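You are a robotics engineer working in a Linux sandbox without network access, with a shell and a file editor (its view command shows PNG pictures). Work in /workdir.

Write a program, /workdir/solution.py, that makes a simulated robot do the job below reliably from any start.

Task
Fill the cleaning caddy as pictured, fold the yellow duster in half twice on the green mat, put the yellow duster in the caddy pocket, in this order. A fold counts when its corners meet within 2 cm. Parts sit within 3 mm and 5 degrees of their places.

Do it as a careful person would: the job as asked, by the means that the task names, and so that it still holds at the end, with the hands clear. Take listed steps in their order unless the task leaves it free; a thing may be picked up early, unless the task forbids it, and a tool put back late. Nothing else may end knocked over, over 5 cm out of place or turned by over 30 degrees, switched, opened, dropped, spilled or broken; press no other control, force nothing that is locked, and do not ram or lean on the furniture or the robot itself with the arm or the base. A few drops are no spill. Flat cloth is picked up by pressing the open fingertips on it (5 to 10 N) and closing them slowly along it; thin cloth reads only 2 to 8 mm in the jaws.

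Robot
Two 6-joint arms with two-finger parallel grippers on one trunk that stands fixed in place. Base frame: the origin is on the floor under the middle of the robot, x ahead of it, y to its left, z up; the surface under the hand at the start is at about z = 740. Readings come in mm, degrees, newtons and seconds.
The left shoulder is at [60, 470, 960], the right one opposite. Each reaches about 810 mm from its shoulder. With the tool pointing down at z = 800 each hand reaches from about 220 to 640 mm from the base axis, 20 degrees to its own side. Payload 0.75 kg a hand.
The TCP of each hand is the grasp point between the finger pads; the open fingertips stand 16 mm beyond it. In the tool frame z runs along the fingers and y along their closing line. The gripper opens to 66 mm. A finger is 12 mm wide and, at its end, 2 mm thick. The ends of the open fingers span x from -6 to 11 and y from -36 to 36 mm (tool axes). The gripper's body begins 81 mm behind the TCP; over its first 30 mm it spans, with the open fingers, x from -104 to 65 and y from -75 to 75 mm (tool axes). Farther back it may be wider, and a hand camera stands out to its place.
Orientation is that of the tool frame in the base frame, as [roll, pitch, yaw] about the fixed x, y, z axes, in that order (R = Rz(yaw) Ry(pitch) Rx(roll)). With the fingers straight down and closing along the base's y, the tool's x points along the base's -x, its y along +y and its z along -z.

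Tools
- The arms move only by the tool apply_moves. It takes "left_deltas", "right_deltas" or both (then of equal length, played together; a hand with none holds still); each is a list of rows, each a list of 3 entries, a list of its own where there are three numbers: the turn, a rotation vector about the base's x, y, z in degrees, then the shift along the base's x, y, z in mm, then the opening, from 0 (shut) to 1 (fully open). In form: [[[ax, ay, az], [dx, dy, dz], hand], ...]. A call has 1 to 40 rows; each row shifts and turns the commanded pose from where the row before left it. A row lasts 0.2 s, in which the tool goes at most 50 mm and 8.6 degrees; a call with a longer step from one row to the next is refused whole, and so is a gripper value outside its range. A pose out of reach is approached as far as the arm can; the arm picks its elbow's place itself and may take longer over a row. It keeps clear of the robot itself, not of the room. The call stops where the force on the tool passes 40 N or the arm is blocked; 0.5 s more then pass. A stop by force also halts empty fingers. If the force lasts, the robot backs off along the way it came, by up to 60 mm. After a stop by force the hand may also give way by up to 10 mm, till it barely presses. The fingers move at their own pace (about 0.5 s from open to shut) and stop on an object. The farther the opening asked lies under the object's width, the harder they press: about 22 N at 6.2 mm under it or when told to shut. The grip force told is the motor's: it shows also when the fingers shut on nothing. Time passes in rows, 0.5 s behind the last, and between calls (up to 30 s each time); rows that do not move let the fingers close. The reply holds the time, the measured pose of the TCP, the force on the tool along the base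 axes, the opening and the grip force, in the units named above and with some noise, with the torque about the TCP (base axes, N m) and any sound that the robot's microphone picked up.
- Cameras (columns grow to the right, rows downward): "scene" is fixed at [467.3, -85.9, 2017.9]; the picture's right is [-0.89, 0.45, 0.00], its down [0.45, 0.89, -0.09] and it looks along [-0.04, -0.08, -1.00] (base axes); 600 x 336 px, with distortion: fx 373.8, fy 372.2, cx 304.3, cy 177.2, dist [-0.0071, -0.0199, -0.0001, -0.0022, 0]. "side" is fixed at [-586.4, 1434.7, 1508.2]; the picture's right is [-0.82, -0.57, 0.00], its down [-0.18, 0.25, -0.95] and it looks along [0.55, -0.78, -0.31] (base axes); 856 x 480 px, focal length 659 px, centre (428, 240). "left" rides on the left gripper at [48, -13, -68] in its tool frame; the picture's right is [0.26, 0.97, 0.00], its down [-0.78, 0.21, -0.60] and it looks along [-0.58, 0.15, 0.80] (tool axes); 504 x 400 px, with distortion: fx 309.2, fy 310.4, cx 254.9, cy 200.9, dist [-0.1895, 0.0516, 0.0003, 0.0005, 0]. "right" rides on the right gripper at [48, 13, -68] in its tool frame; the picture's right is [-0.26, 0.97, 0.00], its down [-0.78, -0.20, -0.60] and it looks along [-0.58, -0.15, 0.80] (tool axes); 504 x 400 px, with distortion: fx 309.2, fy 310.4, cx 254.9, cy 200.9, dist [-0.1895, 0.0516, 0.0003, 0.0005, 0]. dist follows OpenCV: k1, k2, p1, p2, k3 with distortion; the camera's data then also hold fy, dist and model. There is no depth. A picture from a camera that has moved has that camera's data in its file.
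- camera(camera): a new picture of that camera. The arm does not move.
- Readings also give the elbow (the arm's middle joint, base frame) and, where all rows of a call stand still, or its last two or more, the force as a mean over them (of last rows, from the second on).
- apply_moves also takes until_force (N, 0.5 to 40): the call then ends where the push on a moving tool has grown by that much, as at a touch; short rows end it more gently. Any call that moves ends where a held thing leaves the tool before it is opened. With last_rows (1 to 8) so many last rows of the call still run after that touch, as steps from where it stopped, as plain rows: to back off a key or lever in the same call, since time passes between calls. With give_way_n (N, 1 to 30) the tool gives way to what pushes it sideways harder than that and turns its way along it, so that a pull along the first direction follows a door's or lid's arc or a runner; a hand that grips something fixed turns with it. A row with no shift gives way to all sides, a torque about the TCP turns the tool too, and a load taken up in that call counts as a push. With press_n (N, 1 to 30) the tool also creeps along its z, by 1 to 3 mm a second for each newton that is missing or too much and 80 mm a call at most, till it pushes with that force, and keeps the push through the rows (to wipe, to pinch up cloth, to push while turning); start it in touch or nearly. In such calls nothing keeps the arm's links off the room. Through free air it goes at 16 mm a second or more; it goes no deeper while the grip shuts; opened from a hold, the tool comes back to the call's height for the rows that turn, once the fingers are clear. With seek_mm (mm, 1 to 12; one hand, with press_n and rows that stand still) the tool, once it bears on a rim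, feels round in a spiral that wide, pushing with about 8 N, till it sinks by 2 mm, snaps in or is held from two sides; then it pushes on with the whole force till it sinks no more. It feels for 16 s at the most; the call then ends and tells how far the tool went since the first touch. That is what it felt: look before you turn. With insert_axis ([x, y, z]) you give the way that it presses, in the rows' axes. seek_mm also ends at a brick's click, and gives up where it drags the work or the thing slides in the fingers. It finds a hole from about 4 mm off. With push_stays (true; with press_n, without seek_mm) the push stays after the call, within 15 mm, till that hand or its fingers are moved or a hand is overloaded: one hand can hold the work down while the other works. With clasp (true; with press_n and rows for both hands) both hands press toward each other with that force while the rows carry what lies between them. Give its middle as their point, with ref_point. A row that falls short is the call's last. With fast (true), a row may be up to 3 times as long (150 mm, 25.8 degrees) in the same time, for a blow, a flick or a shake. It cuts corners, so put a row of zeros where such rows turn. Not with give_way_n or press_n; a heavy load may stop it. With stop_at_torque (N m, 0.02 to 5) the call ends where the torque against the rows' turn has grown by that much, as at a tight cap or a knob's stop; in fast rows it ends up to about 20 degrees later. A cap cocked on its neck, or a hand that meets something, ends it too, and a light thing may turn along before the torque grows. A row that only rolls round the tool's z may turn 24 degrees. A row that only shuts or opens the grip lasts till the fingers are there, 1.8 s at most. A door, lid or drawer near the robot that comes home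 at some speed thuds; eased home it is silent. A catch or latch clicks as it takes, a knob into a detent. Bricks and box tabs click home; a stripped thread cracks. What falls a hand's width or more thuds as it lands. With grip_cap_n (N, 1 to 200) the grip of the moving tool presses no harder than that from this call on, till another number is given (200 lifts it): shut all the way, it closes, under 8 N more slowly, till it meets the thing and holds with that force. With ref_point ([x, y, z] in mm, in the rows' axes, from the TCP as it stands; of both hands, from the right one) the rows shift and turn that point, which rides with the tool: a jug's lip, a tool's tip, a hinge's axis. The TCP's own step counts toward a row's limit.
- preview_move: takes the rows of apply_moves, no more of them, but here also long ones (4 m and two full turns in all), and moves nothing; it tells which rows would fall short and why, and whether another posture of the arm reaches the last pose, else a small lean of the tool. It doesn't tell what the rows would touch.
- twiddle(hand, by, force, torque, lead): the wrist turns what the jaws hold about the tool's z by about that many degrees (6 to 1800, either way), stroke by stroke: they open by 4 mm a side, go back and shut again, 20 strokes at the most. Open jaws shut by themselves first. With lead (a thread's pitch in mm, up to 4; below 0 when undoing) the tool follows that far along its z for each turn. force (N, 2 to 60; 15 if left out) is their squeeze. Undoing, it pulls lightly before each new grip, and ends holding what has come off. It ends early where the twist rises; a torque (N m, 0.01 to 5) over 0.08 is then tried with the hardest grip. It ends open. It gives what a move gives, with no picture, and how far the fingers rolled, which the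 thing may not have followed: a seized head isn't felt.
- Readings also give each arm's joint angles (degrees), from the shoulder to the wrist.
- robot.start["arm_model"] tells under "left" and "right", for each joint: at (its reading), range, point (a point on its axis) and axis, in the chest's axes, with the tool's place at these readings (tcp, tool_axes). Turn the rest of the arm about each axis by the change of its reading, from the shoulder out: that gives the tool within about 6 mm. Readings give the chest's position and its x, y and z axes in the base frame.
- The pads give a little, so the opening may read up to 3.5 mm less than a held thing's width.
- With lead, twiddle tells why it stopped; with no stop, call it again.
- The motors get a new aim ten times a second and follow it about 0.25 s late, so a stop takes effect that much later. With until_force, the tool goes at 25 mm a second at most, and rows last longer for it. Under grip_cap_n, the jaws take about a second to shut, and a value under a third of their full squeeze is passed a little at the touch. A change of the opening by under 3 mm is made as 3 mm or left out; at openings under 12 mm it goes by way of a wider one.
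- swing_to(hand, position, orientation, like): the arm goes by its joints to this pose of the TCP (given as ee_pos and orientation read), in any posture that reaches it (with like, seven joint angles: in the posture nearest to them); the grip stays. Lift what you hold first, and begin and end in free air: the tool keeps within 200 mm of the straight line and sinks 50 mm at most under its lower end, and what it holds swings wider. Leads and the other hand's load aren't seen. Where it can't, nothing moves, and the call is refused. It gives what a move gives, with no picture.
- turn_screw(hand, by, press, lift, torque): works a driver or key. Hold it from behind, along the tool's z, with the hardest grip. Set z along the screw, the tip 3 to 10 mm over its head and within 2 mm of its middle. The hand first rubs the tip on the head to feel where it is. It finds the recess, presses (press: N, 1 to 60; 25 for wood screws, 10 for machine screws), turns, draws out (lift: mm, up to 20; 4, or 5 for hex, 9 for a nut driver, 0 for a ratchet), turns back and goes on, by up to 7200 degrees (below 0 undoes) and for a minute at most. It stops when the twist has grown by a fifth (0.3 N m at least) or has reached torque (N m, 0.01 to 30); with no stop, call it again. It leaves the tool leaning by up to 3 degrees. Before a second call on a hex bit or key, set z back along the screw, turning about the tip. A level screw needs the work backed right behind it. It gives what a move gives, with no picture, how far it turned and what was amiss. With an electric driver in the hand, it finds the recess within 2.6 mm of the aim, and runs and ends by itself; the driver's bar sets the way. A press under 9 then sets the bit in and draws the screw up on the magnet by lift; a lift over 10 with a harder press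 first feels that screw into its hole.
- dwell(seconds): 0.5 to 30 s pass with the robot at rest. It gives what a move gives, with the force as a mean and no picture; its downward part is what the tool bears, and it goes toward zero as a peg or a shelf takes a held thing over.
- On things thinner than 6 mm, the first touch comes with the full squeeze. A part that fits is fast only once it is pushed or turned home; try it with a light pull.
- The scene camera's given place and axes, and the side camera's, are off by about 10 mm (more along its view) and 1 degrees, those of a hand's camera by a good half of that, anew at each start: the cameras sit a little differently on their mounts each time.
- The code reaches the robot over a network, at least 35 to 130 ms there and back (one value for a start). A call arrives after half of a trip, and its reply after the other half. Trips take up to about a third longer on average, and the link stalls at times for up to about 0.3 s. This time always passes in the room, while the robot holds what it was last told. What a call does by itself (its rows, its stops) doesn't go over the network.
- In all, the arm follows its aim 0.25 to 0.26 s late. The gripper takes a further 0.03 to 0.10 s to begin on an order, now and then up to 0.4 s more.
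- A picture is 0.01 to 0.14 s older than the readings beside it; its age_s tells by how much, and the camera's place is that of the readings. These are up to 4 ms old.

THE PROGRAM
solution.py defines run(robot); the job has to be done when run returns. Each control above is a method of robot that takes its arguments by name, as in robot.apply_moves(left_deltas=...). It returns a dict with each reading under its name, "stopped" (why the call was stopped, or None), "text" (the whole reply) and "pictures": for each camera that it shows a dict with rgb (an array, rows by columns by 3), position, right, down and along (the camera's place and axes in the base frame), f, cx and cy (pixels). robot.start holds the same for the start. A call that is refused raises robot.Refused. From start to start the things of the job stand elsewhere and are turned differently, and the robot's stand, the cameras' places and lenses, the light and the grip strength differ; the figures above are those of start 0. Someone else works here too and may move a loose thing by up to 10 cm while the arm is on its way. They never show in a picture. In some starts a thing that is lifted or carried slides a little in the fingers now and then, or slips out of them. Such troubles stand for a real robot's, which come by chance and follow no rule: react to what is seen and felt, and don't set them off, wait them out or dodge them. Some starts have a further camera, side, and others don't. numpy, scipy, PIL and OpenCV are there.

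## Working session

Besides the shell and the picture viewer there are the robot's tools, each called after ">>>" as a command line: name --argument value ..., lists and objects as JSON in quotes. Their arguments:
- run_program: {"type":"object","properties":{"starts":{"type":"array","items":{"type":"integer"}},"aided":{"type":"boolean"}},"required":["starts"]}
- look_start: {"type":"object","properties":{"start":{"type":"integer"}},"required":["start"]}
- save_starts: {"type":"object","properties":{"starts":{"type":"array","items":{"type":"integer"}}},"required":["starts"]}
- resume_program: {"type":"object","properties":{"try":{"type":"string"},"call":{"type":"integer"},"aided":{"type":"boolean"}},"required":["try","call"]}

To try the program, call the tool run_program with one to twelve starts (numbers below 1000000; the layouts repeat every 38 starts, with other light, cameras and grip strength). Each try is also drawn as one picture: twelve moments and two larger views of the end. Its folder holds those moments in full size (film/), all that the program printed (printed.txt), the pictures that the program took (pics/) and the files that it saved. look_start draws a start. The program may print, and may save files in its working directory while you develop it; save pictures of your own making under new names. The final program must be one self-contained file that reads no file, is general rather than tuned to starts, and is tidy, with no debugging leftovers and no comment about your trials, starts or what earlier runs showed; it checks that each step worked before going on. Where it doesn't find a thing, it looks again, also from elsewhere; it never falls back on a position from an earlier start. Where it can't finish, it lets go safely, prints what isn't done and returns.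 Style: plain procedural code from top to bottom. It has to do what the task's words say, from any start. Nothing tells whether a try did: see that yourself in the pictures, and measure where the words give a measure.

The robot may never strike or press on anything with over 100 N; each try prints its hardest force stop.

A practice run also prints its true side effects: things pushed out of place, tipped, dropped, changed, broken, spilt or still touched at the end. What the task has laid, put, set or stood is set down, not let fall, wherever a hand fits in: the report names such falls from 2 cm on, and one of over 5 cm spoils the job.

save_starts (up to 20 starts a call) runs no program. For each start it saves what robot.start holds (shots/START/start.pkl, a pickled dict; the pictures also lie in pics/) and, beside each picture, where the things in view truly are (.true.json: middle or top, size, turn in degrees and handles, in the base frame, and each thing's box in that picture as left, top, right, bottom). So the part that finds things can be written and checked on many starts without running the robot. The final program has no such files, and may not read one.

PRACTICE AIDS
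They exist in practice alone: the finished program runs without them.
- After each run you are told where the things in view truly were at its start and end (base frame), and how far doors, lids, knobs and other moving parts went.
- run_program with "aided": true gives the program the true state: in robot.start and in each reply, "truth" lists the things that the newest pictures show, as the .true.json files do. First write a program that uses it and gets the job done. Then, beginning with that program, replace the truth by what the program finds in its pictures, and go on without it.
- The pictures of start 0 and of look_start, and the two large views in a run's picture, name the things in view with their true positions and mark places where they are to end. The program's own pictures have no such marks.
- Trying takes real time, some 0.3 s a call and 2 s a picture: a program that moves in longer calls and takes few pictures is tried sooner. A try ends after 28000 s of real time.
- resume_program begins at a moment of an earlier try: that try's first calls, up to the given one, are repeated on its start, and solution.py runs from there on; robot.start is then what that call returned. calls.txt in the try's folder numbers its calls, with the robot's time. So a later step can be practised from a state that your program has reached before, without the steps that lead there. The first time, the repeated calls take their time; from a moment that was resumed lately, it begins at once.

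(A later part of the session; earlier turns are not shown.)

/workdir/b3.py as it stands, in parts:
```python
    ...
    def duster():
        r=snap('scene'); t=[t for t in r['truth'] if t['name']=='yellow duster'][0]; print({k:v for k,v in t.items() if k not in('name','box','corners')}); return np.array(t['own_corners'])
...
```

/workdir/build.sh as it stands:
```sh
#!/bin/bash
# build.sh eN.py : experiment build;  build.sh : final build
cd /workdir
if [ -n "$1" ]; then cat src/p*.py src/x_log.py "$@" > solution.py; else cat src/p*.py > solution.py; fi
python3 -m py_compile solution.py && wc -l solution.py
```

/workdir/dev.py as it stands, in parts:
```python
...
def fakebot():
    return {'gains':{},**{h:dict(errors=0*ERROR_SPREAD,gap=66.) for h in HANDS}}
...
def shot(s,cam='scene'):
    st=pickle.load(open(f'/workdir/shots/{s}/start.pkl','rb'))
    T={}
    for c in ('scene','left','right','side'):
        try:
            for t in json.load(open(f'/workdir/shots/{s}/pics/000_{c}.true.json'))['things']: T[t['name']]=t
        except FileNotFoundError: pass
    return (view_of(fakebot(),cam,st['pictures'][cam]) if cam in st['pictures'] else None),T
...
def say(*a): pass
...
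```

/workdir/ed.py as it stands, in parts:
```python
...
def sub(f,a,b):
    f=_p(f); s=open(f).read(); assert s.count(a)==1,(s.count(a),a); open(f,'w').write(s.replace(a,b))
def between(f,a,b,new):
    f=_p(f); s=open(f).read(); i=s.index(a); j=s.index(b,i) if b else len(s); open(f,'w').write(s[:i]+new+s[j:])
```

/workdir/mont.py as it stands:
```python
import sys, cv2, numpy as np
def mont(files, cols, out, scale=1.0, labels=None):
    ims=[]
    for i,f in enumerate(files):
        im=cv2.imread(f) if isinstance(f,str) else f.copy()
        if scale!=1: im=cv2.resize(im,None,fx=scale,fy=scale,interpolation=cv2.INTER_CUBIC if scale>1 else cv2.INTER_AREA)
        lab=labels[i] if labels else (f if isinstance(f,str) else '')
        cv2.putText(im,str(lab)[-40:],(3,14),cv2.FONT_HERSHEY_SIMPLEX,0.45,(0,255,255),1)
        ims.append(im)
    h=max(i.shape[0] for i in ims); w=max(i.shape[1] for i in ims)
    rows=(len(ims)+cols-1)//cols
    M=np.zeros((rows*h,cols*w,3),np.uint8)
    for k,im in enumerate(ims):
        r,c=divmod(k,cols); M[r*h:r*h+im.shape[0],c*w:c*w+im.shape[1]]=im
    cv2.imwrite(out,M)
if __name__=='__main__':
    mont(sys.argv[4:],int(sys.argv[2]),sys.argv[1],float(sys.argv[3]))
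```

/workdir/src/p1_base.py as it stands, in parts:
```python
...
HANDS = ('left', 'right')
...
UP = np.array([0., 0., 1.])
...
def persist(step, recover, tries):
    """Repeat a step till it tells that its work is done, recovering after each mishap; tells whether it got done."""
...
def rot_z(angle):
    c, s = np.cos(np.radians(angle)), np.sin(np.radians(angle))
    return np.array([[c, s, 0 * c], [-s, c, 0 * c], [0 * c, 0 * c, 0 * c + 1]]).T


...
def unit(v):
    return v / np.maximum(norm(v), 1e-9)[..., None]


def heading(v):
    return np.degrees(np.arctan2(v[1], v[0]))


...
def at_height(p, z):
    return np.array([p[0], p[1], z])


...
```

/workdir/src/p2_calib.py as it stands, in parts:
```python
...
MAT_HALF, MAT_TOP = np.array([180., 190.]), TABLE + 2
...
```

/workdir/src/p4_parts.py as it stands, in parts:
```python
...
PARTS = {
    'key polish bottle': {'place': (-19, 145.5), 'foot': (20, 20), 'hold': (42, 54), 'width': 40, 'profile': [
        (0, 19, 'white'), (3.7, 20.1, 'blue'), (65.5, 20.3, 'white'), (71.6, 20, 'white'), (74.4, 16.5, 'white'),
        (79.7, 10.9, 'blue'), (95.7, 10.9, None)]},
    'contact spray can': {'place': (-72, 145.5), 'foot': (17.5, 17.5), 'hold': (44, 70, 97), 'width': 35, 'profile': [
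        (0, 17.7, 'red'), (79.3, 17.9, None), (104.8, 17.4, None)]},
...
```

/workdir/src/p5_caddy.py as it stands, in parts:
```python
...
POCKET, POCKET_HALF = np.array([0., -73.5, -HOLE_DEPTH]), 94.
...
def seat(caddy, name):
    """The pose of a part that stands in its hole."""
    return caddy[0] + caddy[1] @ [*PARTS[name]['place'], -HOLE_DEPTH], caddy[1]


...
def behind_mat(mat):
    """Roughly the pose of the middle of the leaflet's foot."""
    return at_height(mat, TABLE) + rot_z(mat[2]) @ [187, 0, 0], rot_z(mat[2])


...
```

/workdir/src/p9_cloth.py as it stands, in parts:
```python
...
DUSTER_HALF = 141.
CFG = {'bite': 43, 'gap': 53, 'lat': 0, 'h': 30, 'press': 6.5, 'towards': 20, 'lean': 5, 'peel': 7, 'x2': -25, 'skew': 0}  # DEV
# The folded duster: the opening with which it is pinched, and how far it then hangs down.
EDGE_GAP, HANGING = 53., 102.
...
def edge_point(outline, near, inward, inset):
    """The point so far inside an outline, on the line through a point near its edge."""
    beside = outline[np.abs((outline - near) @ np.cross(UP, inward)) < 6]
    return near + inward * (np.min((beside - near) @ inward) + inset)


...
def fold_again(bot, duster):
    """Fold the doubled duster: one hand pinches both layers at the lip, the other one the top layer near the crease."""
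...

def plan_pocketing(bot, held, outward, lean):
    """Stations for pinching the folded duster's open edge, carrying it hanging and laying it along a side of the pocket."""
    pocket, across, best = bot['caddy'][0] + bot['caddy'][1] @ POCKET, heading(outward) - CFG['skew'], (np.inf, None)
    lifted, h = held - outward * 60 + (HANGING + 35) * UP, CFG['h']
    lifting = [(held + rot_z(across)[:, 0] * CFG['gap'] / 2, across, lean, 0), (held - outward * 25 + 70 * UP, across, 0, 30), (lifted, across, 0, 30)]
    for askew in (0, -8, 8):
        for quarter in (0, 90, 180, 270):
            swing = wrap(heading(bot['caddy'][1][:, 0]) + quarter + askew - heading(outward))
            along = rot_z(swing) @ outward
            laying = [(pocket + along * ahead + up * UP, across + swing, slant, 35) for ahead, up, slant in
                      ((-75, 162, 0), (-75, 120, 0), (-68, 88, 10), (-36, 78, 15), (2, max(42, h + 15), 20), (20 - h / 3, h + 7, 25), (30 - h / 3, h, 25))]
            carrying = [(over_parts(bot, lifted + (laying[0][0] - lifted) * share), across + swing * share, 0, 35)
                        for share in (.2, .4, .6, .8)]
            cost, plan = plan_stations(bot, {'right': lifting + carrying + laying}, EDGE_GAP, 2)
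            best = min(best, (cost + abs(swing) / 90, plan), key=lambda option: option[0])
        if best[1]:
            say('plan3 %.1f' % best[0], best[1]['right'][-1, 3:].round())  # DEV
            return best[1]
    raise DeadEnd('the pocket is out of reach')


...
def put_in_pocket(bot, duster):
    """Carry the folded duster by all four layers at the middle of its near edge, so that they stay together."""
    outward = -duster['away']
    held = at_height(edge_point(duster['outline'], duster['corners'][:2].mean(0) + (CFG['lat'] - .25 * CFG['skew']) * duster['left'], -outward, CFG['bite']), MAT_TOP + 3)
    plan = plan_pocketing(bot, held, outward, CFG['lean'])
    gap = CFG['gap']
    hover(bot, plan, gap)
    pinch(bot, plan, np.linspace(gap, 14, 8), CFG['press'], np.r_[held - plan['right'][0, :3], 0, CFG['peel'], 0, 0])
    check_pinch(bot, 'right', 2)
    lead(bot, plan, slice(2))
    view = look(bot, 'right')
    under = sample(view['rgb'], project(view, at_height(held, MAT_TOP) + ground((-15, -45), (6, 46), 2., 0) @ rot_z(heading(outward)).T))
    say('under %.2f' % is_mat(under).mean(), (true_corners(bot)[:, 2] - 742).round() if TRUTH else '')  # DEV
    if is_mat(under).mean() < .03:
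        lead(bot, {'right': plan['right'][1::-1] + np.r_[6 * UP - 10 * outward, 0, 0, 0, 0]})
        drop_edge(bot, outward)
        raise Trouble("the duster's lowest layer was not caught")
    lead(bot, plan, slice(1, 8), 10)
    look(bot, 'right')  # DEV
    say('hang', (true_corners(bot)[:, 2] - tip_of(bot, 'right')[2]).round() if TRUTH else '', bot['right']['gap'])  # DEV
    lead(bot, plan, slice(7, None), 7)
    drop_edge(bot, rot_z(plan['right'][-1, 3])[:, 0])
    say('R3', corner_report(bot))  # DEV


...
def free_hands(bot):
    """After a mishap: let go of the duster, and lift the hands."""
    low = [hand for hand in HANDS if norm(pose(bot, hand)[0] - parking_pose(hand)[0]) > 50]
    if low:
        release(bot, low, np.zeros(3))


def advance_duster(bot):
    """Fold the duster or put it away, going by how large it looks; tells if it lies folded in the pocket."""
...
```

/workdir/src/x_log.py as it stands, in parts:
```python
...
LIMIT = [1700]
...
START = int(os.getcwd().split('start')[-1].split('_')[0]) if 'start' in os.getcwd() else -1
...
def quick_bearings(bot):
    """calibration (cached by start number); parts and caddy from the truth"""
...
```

```bash
cd /workdir && cat t_j.py; python3 t_j.py 059 155 175 19 2 22 168 170 9 2>&1 | cut -c1-220; sed -n 1,373p src/p1_base.py
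```

```text
from dev import *
for s in sys.argv[2:]:
    L=pickle.load(open(f'runs/{sys.argv[1]}_start{s}/log.pkl','rb')); print(s)
    for e in L:
        if e['tag']=='yellow duster 3' and e['call']=='apply_moves' and 'right_deltas' in e['kw']:
            b=pickle.loads(e['state']); g0=b['right']['gap']; t0=tip_of(b,'right'); note_readings(b,e['reply']); t=tip_of(b,'right')
            if t[2]<750 and len(e['kw']['right_deltas'])>10:
                R=pose(b,'right')[1]; out=-b['duster']['away']
                print('  ',e['n'],'from',t0.round(),g0,'to',t.round(),b['right']['gap'],'along %.0f'%((t-t0)@out),'F',b['right']['force'],'lean %.0f'%-np.degrees(np.arcsin(R[:,2]@out)),'mat edge %.0f'%(b['mat'][0]-180),e['reply']['stopped'] and e['reply']['stopped'][:60])
155
   40 from [ 327. -150.  749.] 56.8 to [ 324. -149.  744.] 25.7 along 2 F [1.5 1.6 0.9] lean 6 mat edge 277 stopped in row 11 (right hand): the force on the tool passed
   49 from [ 320. -149.  751.] 56.8 to [ 312. -148.  744.] 18.2 along 8 F [0.8 2.2 5.4] lean 6 mat edge 277 stopped in row 12 (right hand): the force on the tool passed
175
   39 from [ 309. -152.  751.] 57.4 to [ 302. -153.  744.] 39.9 along 7 F [-2.4 -3.   6.1] lean 5 mat edge 234 stopped in row 10 (right hand): the force on the tool passed
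   49 from [ 307. -152.  749.] 56.8 to [ 304. -151.  744.] 31.7 along 4 F [-1.6 -0.5  0.5] lean 6 mat edge 234 stopped in row 11 (right hand): the force on the tool passed
19
   37 from [ 335. -151.  750.] 56.8 to [ 332. -150.  744.] 17.9 along 3 F [1.4 0.1 2.7] lean 7 mat edge 283 stopped in row 12 (right hand): the force on the tool passed
   46 from [ 330. -151.  750.] 57.4 to [ 322. -151.  743.] 32.9 along 8 F [-2.  -2.8  6.3] lean 6 mat edge 283 stopped in row 10 (right hand): the force on the tool passed
2
   40 from [ 377. -153.  750.] 53.9 to [ 400. -142.  745.] 5.1 along -26 F [-2.8 -0.6  5.8] lean 12 mat edge 325 None
22
   38 from [ 330. -106.  749.] 53.9 to [353. -98. 745.] 6.4 along -24 F [-2.  -1.8  3.9] lean 12 mat edge 281 None
168
   40 from [ 380. -154.  749.] 52.9 to [ 403. -142.  745.] 6.7 along -25 F [-2.8 -2.   7. ] lean 12 mat edge 332 None
   55 from [ 391. -153.  750.] 52.9 to [ 414. -145.  744.] 7.3 along -25 F [-2.2  0.4  1.6] lean 12 mat edge 332 None
170
   42 from [ 335. -144.  751.] 52.8 to [ 356. -137.  745.] 3.9 along -23 F [-2.3 -1.8  3.8] lean 12 mat edge 281 None
   57 from [ 348. -131.  750.] 53.1 to [ 371. -126.  744.] 6.8 along -24 F [-2.1 -0.9  2.3] lean 12 mat edge 281 None
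9
   42 from [ 334. -150.  749.] 52.8 to [ 359. -140.  746.] 3.8 along -26 F [-3.2 -2.3  7.7] lean 13 mat edge 286 None
   56 from [ 349. -143.  750.] 53.4 to [ 373. -139.  745.] 5.1 along -24 F [-3.4 -2.4  3.1] lean 13 mat edge 286 None
"""Fill the cleaning caddy, fold the duster twice and lay it in the caddy's pocket.

Lengths are in mm and angles in degrees. A pose is a position and a rotation matrix in the base frame.
"""
from functools import cache
from itertools import product

import cv2
import numpy as np
from scipy.spatial import cKDTree
from scipy.spatial.transform import Rotation

# ---------------------------------------------------------------- the robot

HANDS = ('left', 'right')
SHOULDER = {'left': np.array([60., 470., 960.]), 'right': np.array([60., -470., 960.])}
SENSE = {'left': -1, 'right': 1}
UPPER_ARM, FOREARM, WRIST_TO_TCP = np.array([59.55, 0., 300.]), 300., 199.7
JOINT_LOW = np.array([-150., -45., 22., -100., 6., -168.])
JOINT_HIGH = np.array([150., 71.5, 165., 100., 120., 168.])
CAMERA_AT = {'left': np.array([47.3, -12.6, -67.]), 'right': np.array([47.5, 12.6, -68.6])}
CAMERA_TURN = {'left': [-31.155, -23.985, 72.43], 'right': [-25.677, -33.36, 100.8]}
FULL_OPENING = 66.
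# The likely size of an arm's errors: its joints (6), its camera's place and turn (3 + 3), its foot's place and lean (3 + 2).
ERROR_SPREAD = np.array([1., .4, .4, 2.5, 1.5, 2.5, 4, 4, 4, .35, .35, .1, 3.5, 3.5, 1.2, .3, .3])
UP = np.array([0., 0., 1.])
TABLE = 740.


class Trouble(Exception):
    """A step did not work."""


class DeadEnd(Trouble):
    """A step did not work, and wouldn't if it were repeated."""


def persist(step, recover, tries):
    """Repeat a step till it tells that its work is done, recovering after each mishap; tells whether it got done."""
    mishap = False
    for _ in range(tries):
        try:
            if mishap:
                recover()
            mishap = False
            if step():
                return True
        except Trouble as trouble:
            print(f'Mishap: {trouble}')
            say('TROUBLE', trouble)  # DEV
            mishap = True
            if isinstance(trouble, DeadEnd):
                break
    return False


# ---------------------------------------------------------------- geometry

def rot_z(angle):
    c, s = np.cos(np.radians(angle)), np.sin(np.radians(angle))
    return np.array([[c, s, 0 * c], [-s, c, 0 * c], [0 * c, 0 * c, 0 * c + 1]]).T


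def rot_y(angle):
    c, s = np.cos(np.radians(angle)), np.sin(np.radians(angle))
    return np.array([[c, 0 * c, -s], [0 * c, 0 * c + 1, 0 * c], [s, 0 * c, c]]).T


def turn(vector):
    return Rotation.from_rotvec(vector, degrees=True).as_matrix()


def turn_of(R):
    return Rotation.from_matrix(R).as_rotvec(degrees=True)


def norm(v):
    return np.sqrt(np.einsum('...i,...i', v, v))


def unit(v):
    return v / np.maximum(norm(v), 1e-9)[..., None]


def heading(v):
    return np.degrees(np.arctan2(v[1], v[0]))


def wrap(angle, period=360.):
    return (angle + period / 2) % period - period / 2


def at_height(p, z):
    return np.array([p[0], p[1], z])


def compose(outer, inner):
    return outer[0] + outer[1] @ inner[0], outer[1] @ inner[1]


def invert(frame):
    return -frame[0] @ frame[1], frame[1].T


def refine(misfit, x, prior, spread, tolerance, noise):
    """One Gauss-Newton step on x; misfits well beyond the tolerance count for little."""
    now = misfit(x)
    slopes = np.array([(misfit(x + step) - now) * 1e3 for step in np.diag(spread) / 1e3]).reshape(len(x), -1)
    weighted = slopes / (1 + (now / tolerance) ** 2) / noise ** 2
    return x - spread * np.linalg.solve(weighted @ slopes.T + np.eye(len(x)), weighted @ now + (x - prior) / spread)


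def tool_frame(towards, tilt=0., roll=0.):
    """Fingers down, leaning by tilt to point towards a heading; with no roll they close across that heading."""
    return rot_z(towards) @ rot_y(180 - tilt) @ rot_z(roll)


def forward(hand, q):
    """The tool's pose at these joint angles."""
    s = SENSE[hand]
    R = rot_z(s * q[0]) @ rot_y(q[1])
    p = SHOULDER[hand] + R @ UPPER_ARM
    R = R @ rot_y(q[2])
    p = p + R[:, 2] * FOREARM
    R = R @ rot_z(s * q[3]) @ rot_y(q[4]) @ rot_z(s * q[5])
    return p + R[:, 2] * WRIST_TO_TCP, R


def inverse(hand, p, R):
    """The joint angles, elbow up, for a pose or a list of poses; the arm is stretched towards a pose out of reach."""
    s = SENSE[hand]
    x, y, z = (p - R[..., 2] * WRIST_TO_TCP - SHOULDER[hand]).T
    upper, crank = norm(UPPER_ARM), np.arctan2(UPPER_ARM[0], UPPER_ARM[2])
    bend = np.arccos(np.clip((x * x + y * y + z * z - upper ** 2 - FOREARM ** 2) / (2 * upper * FOREARM), -1, 1))
    lean = np.arctan2(np.hypot(x, y), z) - np.arctan2(FOREARM * np.sin(bend), upper + FOREARM * np.cos(bend))
    M = (np.swapaxes(R, -1, -2) @ rot_z(heading((x, y))) @ rot_y(np.degrees(lean + bend))).T
    return np.degrees([s * np.arctan2(y, x), lean - crank, bend + crank, s * np.arctan2(M[1, 2], M[0, 2]),
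                       np.arccos(np.clip(M[2, 2], -1, 1)), s * np.arctan2(M[2, 1], -M[2, 0])]).T


def joint_room(hand, p, R):
    """By how many degrees the joints stay inside their comfortable range at this pose; below 0 if they don't."""
    q = inverse(hand, p, R)
    return np.minimum(q - JOINT_LOW, JOINT_HIGH - q).min(-1)


# ---------------------------------------------------------------- moving

def note_readings(bot, reply):
    for hand in HANDS:
        R = Rotation.from_euler('xyz', reply[hand + '_orientation'], degrees=True).as_matrix()
        bot[hand].update(read=inverse(hand, np.array(reply[hand + '_ee_pos']), R), gap=reply[hand + '_opening'],
                         squeeze=reply[hand + '_grip_force'], force=np.array(reply[hand + '_wrist_force']))
    bot['stopped'] = reply['stopped']


def wake(robot):
    """The program's picture of the robot: for each arm its readings, its last command and its calibration."""
    bot = {'robot': robot, 'gains': {}}
    for hand in HANDS:
        bot[hand] = {'errors': 0 * ERROR_SPREAD, 'grip': 1., 'holds': None, 'load': (), 'width': 0.}
    note_readings(bot, robot.start)
    for hand in HANDS:
        anchor(bot, hand)
    return bot


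def friction_leads(q):
    """How far each joint's command leads its reading while it turns backward and forward; the shoulder's load adds to it."""
    upper, fore, tool = np.sin(np.radians([q[1] + 11, q[1] + q[2], q[1] + q[2] + q[4]]))
    return np.array([[-.14, -.35 - 1.35 * upper - .7 * fore - .15 * tool, -.8, -.1, -.2, -.15],
                     [.14, -.05 - .35 * upper - .1 * tool, -.1, .1, .22, .15]])


def anchor(bot, hand):
    """Rows only shift the command, so set it outright, to where the hand is now."""
    arm = bot[hand]
    arm['aim'] = arm['read'] + friction_leads(arm['read']).mean(0)
    p, R = forward(hand, arm['aim'])
    angles = Rotation.from_matrix(R).as_euler('xyz', degrees=True)
    try:
        note_readings(bot, bot['robot'].swing_to(hand=hand, position=p.tolist(), orientation=angles.tolist(),
                                                 like=np.insert(arm['read'], 2, 0).tolist()))
    except bot['robot'].Refused:
        arm['aim'] = arm['read']


def true_pose(hand, read, errors):
    p, R = forward(hand, read + errors[:6])
    lean = turn([*errors[15:], 0])
    return SHOULDER[hand] + errors[12:15] + lean @ (p - SHOULDER[hand]), lean @ R


def reading_for(hand, p, R, errors):
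    lean = turn([*errors[15:], 0])
    return inverse(hand, SHOULDER[hand] + (p - SHOULDER[hand] - errors[12:15]) @ lean, lean.T @ R) - errors[:6]


def pose(bot, hand):
    return true_pose(hand, bot[hand]['read'], bot[hand]['errors'])


def joints(bot, hand):
    """The joint angles that would put a faultless arm's tool where this one's is."""
    return inverse(hand, *pose(bot, hand))


def steps(count):
    """Fractions of a way that start and end gently."""
    t = np.arange(1, count + 1) / count
    return t - .6 * np.sin(2 * np.pi * t) / (2 * np.pi)


def line(hand, start, end, pace=25.):
    """Joint angles, one set a row, along the straight way between two poses."""
    (p, R), (p_end, R_end) = start, end
    spin = turn_of(R_end @ R.T)
    count = int(max(1, np.ceil(max(norm(p_end - p) / pace, norm(spin) / 5))))
    return [inverse(hand, p + (p_end - p) * t, turn(spin * t) @ R) for t in steps(count)]


def arc(hand, q, q_end, pace=28.):
    """Joint angles, one set a row, turning all joints evenly."""
    poses = [forward(hand, q + (q_end - q) * t) for t in np.linspace(0, 1, 7)]
    length = sum(norm(b[0] - a[0]) for a, b in zip(poses, poses[1:]))
    angle = sum(norm(turn_of(b[1] @ a[1].T)) for a, b in zip(poses, poses[1:]))
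    return [q + (q_end - q) * t for t in steps(int(max(1, np.ceil(max(length / pace, angle / 12)))))]


def aims_for(hand, arm, path):
    """The commands that make the soft, sticking joints follow a path."""
    at, aim, aims = arm['read'].copy(), arm['aim'].copy(), []
    for q in path:
        wanted = reading_for(hand, *forward(hand, q), arm['errors'])
        moves, leads = np.abs(wanted - at) > .04, friction_leads(wanted)
        aim[moves] = (wanted + np.where(wanted > at, leads[1], leads[0]))[moves]
        at[moves] = wanted[moves]
        aims.append(aim.copy())
    return aims


def row_between(hand, q, q_next, grip):
    (p, R), (p_next, R_next) = forward(hand, q), forward(hand, q_next)
    return [turn_of(R_next @ R.T).tolist(), (p_next - p).tolist(), float(grip)]


def astray(arm):
    """Whether an arm's joints are farther from their command than friction and a touch explain."""
    lead, leads = arm['aim'] - arm['read'], friction_leads(arm['read'])
    return np.max(np.maximum(lead - leads[1], leads[0] - lead) / [1, 1, 1, 2, 2, 2]) > 3


def play(bot, aims, grips=None):
    """Send lists of commanded joint angles, and of openings, to one or both arms."""
    count = max(len(a) for a in aims.values())
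    rows, last = {hand: [] for hand in aims}, {hand: bot[hand]['aim'] for hand in aims}
    for i in range(count):
        goal = {hand: aims[hand][min(i, len(aims[hand]) - 1)] for hand in aims}
        whole = [row_between(hand, last[hand], goal[hand], 0) for hand in aims]
        parts = int(max(1, np.ceil(max(max(norm(spin) / 8, norm(shift) / 46) for spin, shift, _ in whole))))
        for hand in aims:
            if grips and hand in grips:
                bot[hand]['grip'] = grips[hand][min(i, len(grips[hand]) - 1)]
            between = np.linspace(last[hand], goal[hand], parts + 1)
            rows[hand] += [row_between(hand, a, b, bot[hand]['grip']) for a, b in zip(between, between[1:])]
        last = goal
    for hand in aims:
        bot[hand]['aim'] = last[hand]
    for first in range(0, len(rows[hand]), 40):
        deltas = {hand + '_deltas': rows[hand][first:first + 40] for hand in aims}
        note_readings(bot, bot['robot'].apply_moves(**deltas))
        if bot['stopped']:
            break
    lost = [hand for hand in aims if bot['stopped'] or astray(bot[hand])]
    short = any(norm(forward(hand, last[hand])[0] - forward(hand, bot[hand]['read'])[0]) > 25 for hand in lost)
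    reason = bot['stopped'] or short and 'an arm fell short of its goal'
    for hand in lost:
        say('   anchor', hand, bot[hand]['aim'] - bot[hand]['read'])  # DEV
        anchor(bot, hand)
    if reason:
        raise Trouble(reason)


def follow(bot, paths, grips=None):
    """Lead one or both arms along paths of joint angles."""
    play(bot, {hand: aims_for(hand, bot[hand], paths[hand]) for hand in paths}, grips)


def move(bot, hand, p, R, pace=25.):
    follow(bot, {hand: line(hand, pose(bot, hand), (p, R), pace)})


def settle(bot, hand, p, R, within, tries=3):
    """Nudge the joints until the tool is truly at this pose."""
    arm = bot[hand]
    for _ in range(tries):
        if norm(pose(bot, hand)[0] - p) < within:
            return
        off = reading_for(hand, p, R, arm['errors']) - arm['read']
        lead, leads = arm['aim'] - arm['read'], friction_leads(arm['read'])
        lead = np.where(off > 0, np.maximum(lead, leads[1] - .1), np.minimum(lead, leads[0] + .1))
        play(bot, {hand: [np.where(np.abs(off) > [.05, .05, .08, .12, .12, .3], arm['read'] + off + lead, arm['aim'])]})


def set_grip(bot, hand, gap, rows=1):
    grips = np.linspace(bot[hand]['grip'], np.clip(gap / FULL_OPENING, 0, 1), rows + 1)[1:]
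    play(bot, {hand: [bot[hand]['aim']] * rows}, {hand: grips})


# ---------------------------------------------------------------- seeing

def camera_pose(hand, read, errors):
    p, R = true_pose(hand, read, errors)
    return p + R @ (CAMERA_AT[hand] + errors[6:9]), R @ turn(errors[9:12]) @ turn(CAMERA_TURN[hand])


def place_camera(view, errors):
    p, R = true_pose(view['camera'], view['read'], errors)
    view['p'], view['R'] = camera_pose(view['camera'], view['read'], errors)
    view['mount'] = ((view['p'] - p) @ R, R.T @ view['R'])


def view_of(bot, camera, picture):
    axes = np.array([picture['right'], picture['down'], picture['along']], float).T
    rgb = cv2.GaussianBlur(picture['rgb'].astype(np.float32), (0, 0), .7) * bot['gains'].get(camera, 1)
    view = {'camera': camera, 'rgb': rgb,
            'p': np.array(picture['position'], float), 'R': Rotation.from_matrix(axes).as_matrix(),
            'f': np.array([picture['f'], picture.get('fy', picture['f'])]),
            'c': np.array([picture['cx'], picture['cy']]), 'dist': np.array(picture.get('dist', np.zeros(5)), float)}
    if camera in HANDS:
        R = view['R'] @ turn(CAMERA_TURN[camera]).T
        view['read'] = inverse(camera, view['p'] - R @ CAMERA_AT[camera], R)
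        view['gap'] = bot[camera]['gap']
        place_camera(view, bot[camera]['errors'])
    elif camera in bot:
        view['p'], view['R'] = bot[camera]
    return view


def look(bot, camera):
    return view_of(bot, camera, bot['robot'].camera(camera=camera)['pictures'][camera])


def project(view, points):
    """Pixels of points in the base frame; points far outside the view land far outside the picture."""
    local = (points - view['p']) @ view['R']
    x, y = (local[..., i] / np.maximum(local[..., 2], 1e-3) for i in (0, 1))
    r2 = np.minimum(x * x + y * y, 2.5)
    k1, k2, p1, p2, k3 = view['dist']
    gain = 1 + r2 * (k1 + r2 * (k2 + r2 * k3))
    bent = np.stack([x * gain + 2 * p1 * x * y + p2 * (r2 + 2 * x * x),
                     y * gain + 2 * p2 * x * y + p1 * (r2 + 2 * y * y)], -1)
    return np.clip(bent * view['f'] + view['c'], -1e4, 1e4)


def rays(view, pixels):
    """Directions of pixels in the camera's axes."""
    K = np.array([[view['f'][0], 0, view['c'][0]], [0, view['f'][1], view['c'][1]], [0, 0, 1]])
    flat = cv2.undistortPointsIter(np.asarray(pixels, float).reshape(-1, 1, 2), K, view['dist'], None, None,
                                   (cv2.TERM_CRITERIA_COUNT, 20, 0))[:, 0]
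    return np.c_[flat, np.ones(len(flat))]


def on_level(p, directions, z):
    return p + directions * ((z - p[2]) / np.minimum(directions[..., 2], -1e-3))[..., None]


def sample(image, pixels, outside=0.):
    """Values of an image at pixels of any shape."""
    flat = pixels.reshape(-1, 2).astype(np.float32)
    padded = np.concatenate([flat, np.zeros((-len(flat) % 1024, 2), np.float32)]).reshape(-1, 1024, 2)
    values = cv2.remap(image, padded, None, cv2.INTER_LINEAR, borderValue=(outside,) * 4)
    return values.reshape((-1,) + image.shape[2:])[:len(flat)].reshape(pixels.shape[:-1] + image.shape[2:])
```

```bash
cd /workdir && PYTHONPATH=. python3 - <<'EOF'
from ed import *
f='src/p9_cloth.py'
sub(f,"'x2': -25, 'skew': 0}","'x2': -25, 'share': 0}")
between(f,"def plan_pocketing(","    for askew in (0, -8, 8):",'''def plan_pocketing(bot, start, held, outward):
    """Stations for pinching the folded duster's open edge, carrying it hanging and laying it along a side of the pocket."""
    pocket, across, best = bot['caddy'][0] + bot['caddy'][1] @ POCKET, heading(outward), (np.inf, None)
    lifted, h = held - outward * 60 + (HANGING + 35) * UP, CFG['h']
    lifting = [(start, across, CFG['lean'], 0), (held - outward * 25 + 70 * UP, across, 0, 30), (lifted, across, 0, 30)]
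''')
sub(f,"""    held = at_height(edge_point(duster['outline'], duster['corners'][:2].mean(0) + (CFG['lat'] - .25 * CFG['skew']) * duster['left'], -outward, CFG['bite']), MAT_TOP + 3)
    plan = plan_pocketing(bot, held, outward, CFG['lean'])
    gap = CFG['gap']
""","""    gap = CFG['gap']
    inner = at_height(edge_point(duster['outline'], duster['corners'][:2].mean(0), -outward, CFG['bite']), MAT_TOP + 3)
    held = inner + outward * gap * CFG['share']
    plan = plan_pocketing(bot, inner + outward * gap / 2, held, outward)
""")
EOF
cat ed.py; grep -n "def plan_pocketing" -A8 src/p9_cloth.py
```

```text
import os
def _p(f): return f if os.path.exists(f) else '/workdir/src/'+f
def sub(f,a,b):
    f=_p(f); s=open(f).read(); assert s.count(a)==1,(s.count(a),a); open(f,'w').write(s.replace(a,b))
def between(f,a,b,new):
    f=_p(f); s=open(f).read(); i=s.index(a); j=s.index(b,i) if b else len(s); open(f,'w').write(s[:i]+new+s[j:])
264:def plan_pocketing(bot, start, held, outward):
265-    """Stations for pinching the folded duster's open edge, carrying it hanging and laying it along a side of the pocket."""
266-    pocket, across, best = bot['caddy'][0] + bot['caddy'][1] @ POCKET, heading(outward), (np.inf, None)
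267-    lifted, h = held - outward * 60 + (HANGING + 35) * UP, CFG['h']
268-    lifting = [(start, across, CFG['lean'], 0), (held - outward * 25 + 70 * UP, across, 0, 30), (lifted, across, 0, 30)]
269-    for askew in (0, -8, 8):
270-        for quarter in (0, 90, 180, 270):
271-            swing = wrap(heading(bot['caddy'][1][:, 0]) + quarter + askew - heading(outward))
272-            along = rot_z(swing) @ outward
```

```bash
cd /workdir && cat > e41.py <<'EOF'


def experiment(bot):
    LIMIT[0] = 400
    k = STARTS.index(START) % 4
    CFG.update(bite=46, gap=54)
    CFG.update([dict(share=1, lean=6), dict(share=1, lean=8, peel=4), dict(share=.6, lean=6, press=5), dict(press=5)][k])
    quick_bearings(bot)
    say('cfg', k)
    persist(lambda: advance_duster(bot), lambda: free_hands(bot), 4)


STARTS = [168, 155, 170, 154, 9, 175, 19, 168 + 38, 2, 1, 7, 22]
STARTS = [168, 155, 162, 154, 170, 175, 2, 1, 9, 19, 22, 7]
EOF
sed -i '/168 + 38/d' e41.py; ./build.sh e41.py
cat > t_f2.py <<'EOF'
from dev import *
import dev
class Stop(Exception): pass
def _hover(*a): raise Stop
OUT=[]
dev.hover=_hover; dev.say=lambda *a: OUT.append(' '.join(str(x) for x in a)[:int(60)])
def duster_at(c):
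    c=np.c_[np.array(c,float),np.full(4,745.)]
    outline=np.concatenate([np.linspace(c[i],c[(i+1)%4],150) for i in range(4)])
    left=unit(c[0]-c[1]+c[3]-c[2])
    return dict(corners=c,outline=outline,left=left,away=np.cross(left,UP))
for s in (0,34):
  _,T=shot(s); bot=fakebot(); x,y=T['green mat']['top'][:2]; bot['mat']=np.array([x,y,0.]); bot['leaflet']=behind_mat(bot['mat'])
  k=T['cleaning caddy']; bot['caddy']=(np.array(k['centre'])+[0,0,13],rot_z(k['yaw'])); bot['parts']={n:seat(bot['caddy'],n) for n in PARTS}
  print(s,bot['caddy'][0],k['yaw'])
  for h in HANDS: bot[h]['holds']=None
  for cx,cy in [(430,-125),(430,-115),(430,-106),(430,-95),(415,-115),(445,-115)]:
    OUT.clear()
    try: fold_again(bot,duster_at(np.array([cx,cy])+[(-110,151),(-134,-125),(-4,-142),(24,130)]))
    except Stop: pass
    except Trouble: OUT.append('XXX')
    print(cx,cy,OUT,flush=True)
EOF
(python3 t_f2.py > /tmp/f2.txt 2>&1 &)
```

```text
2239 solution.py
```

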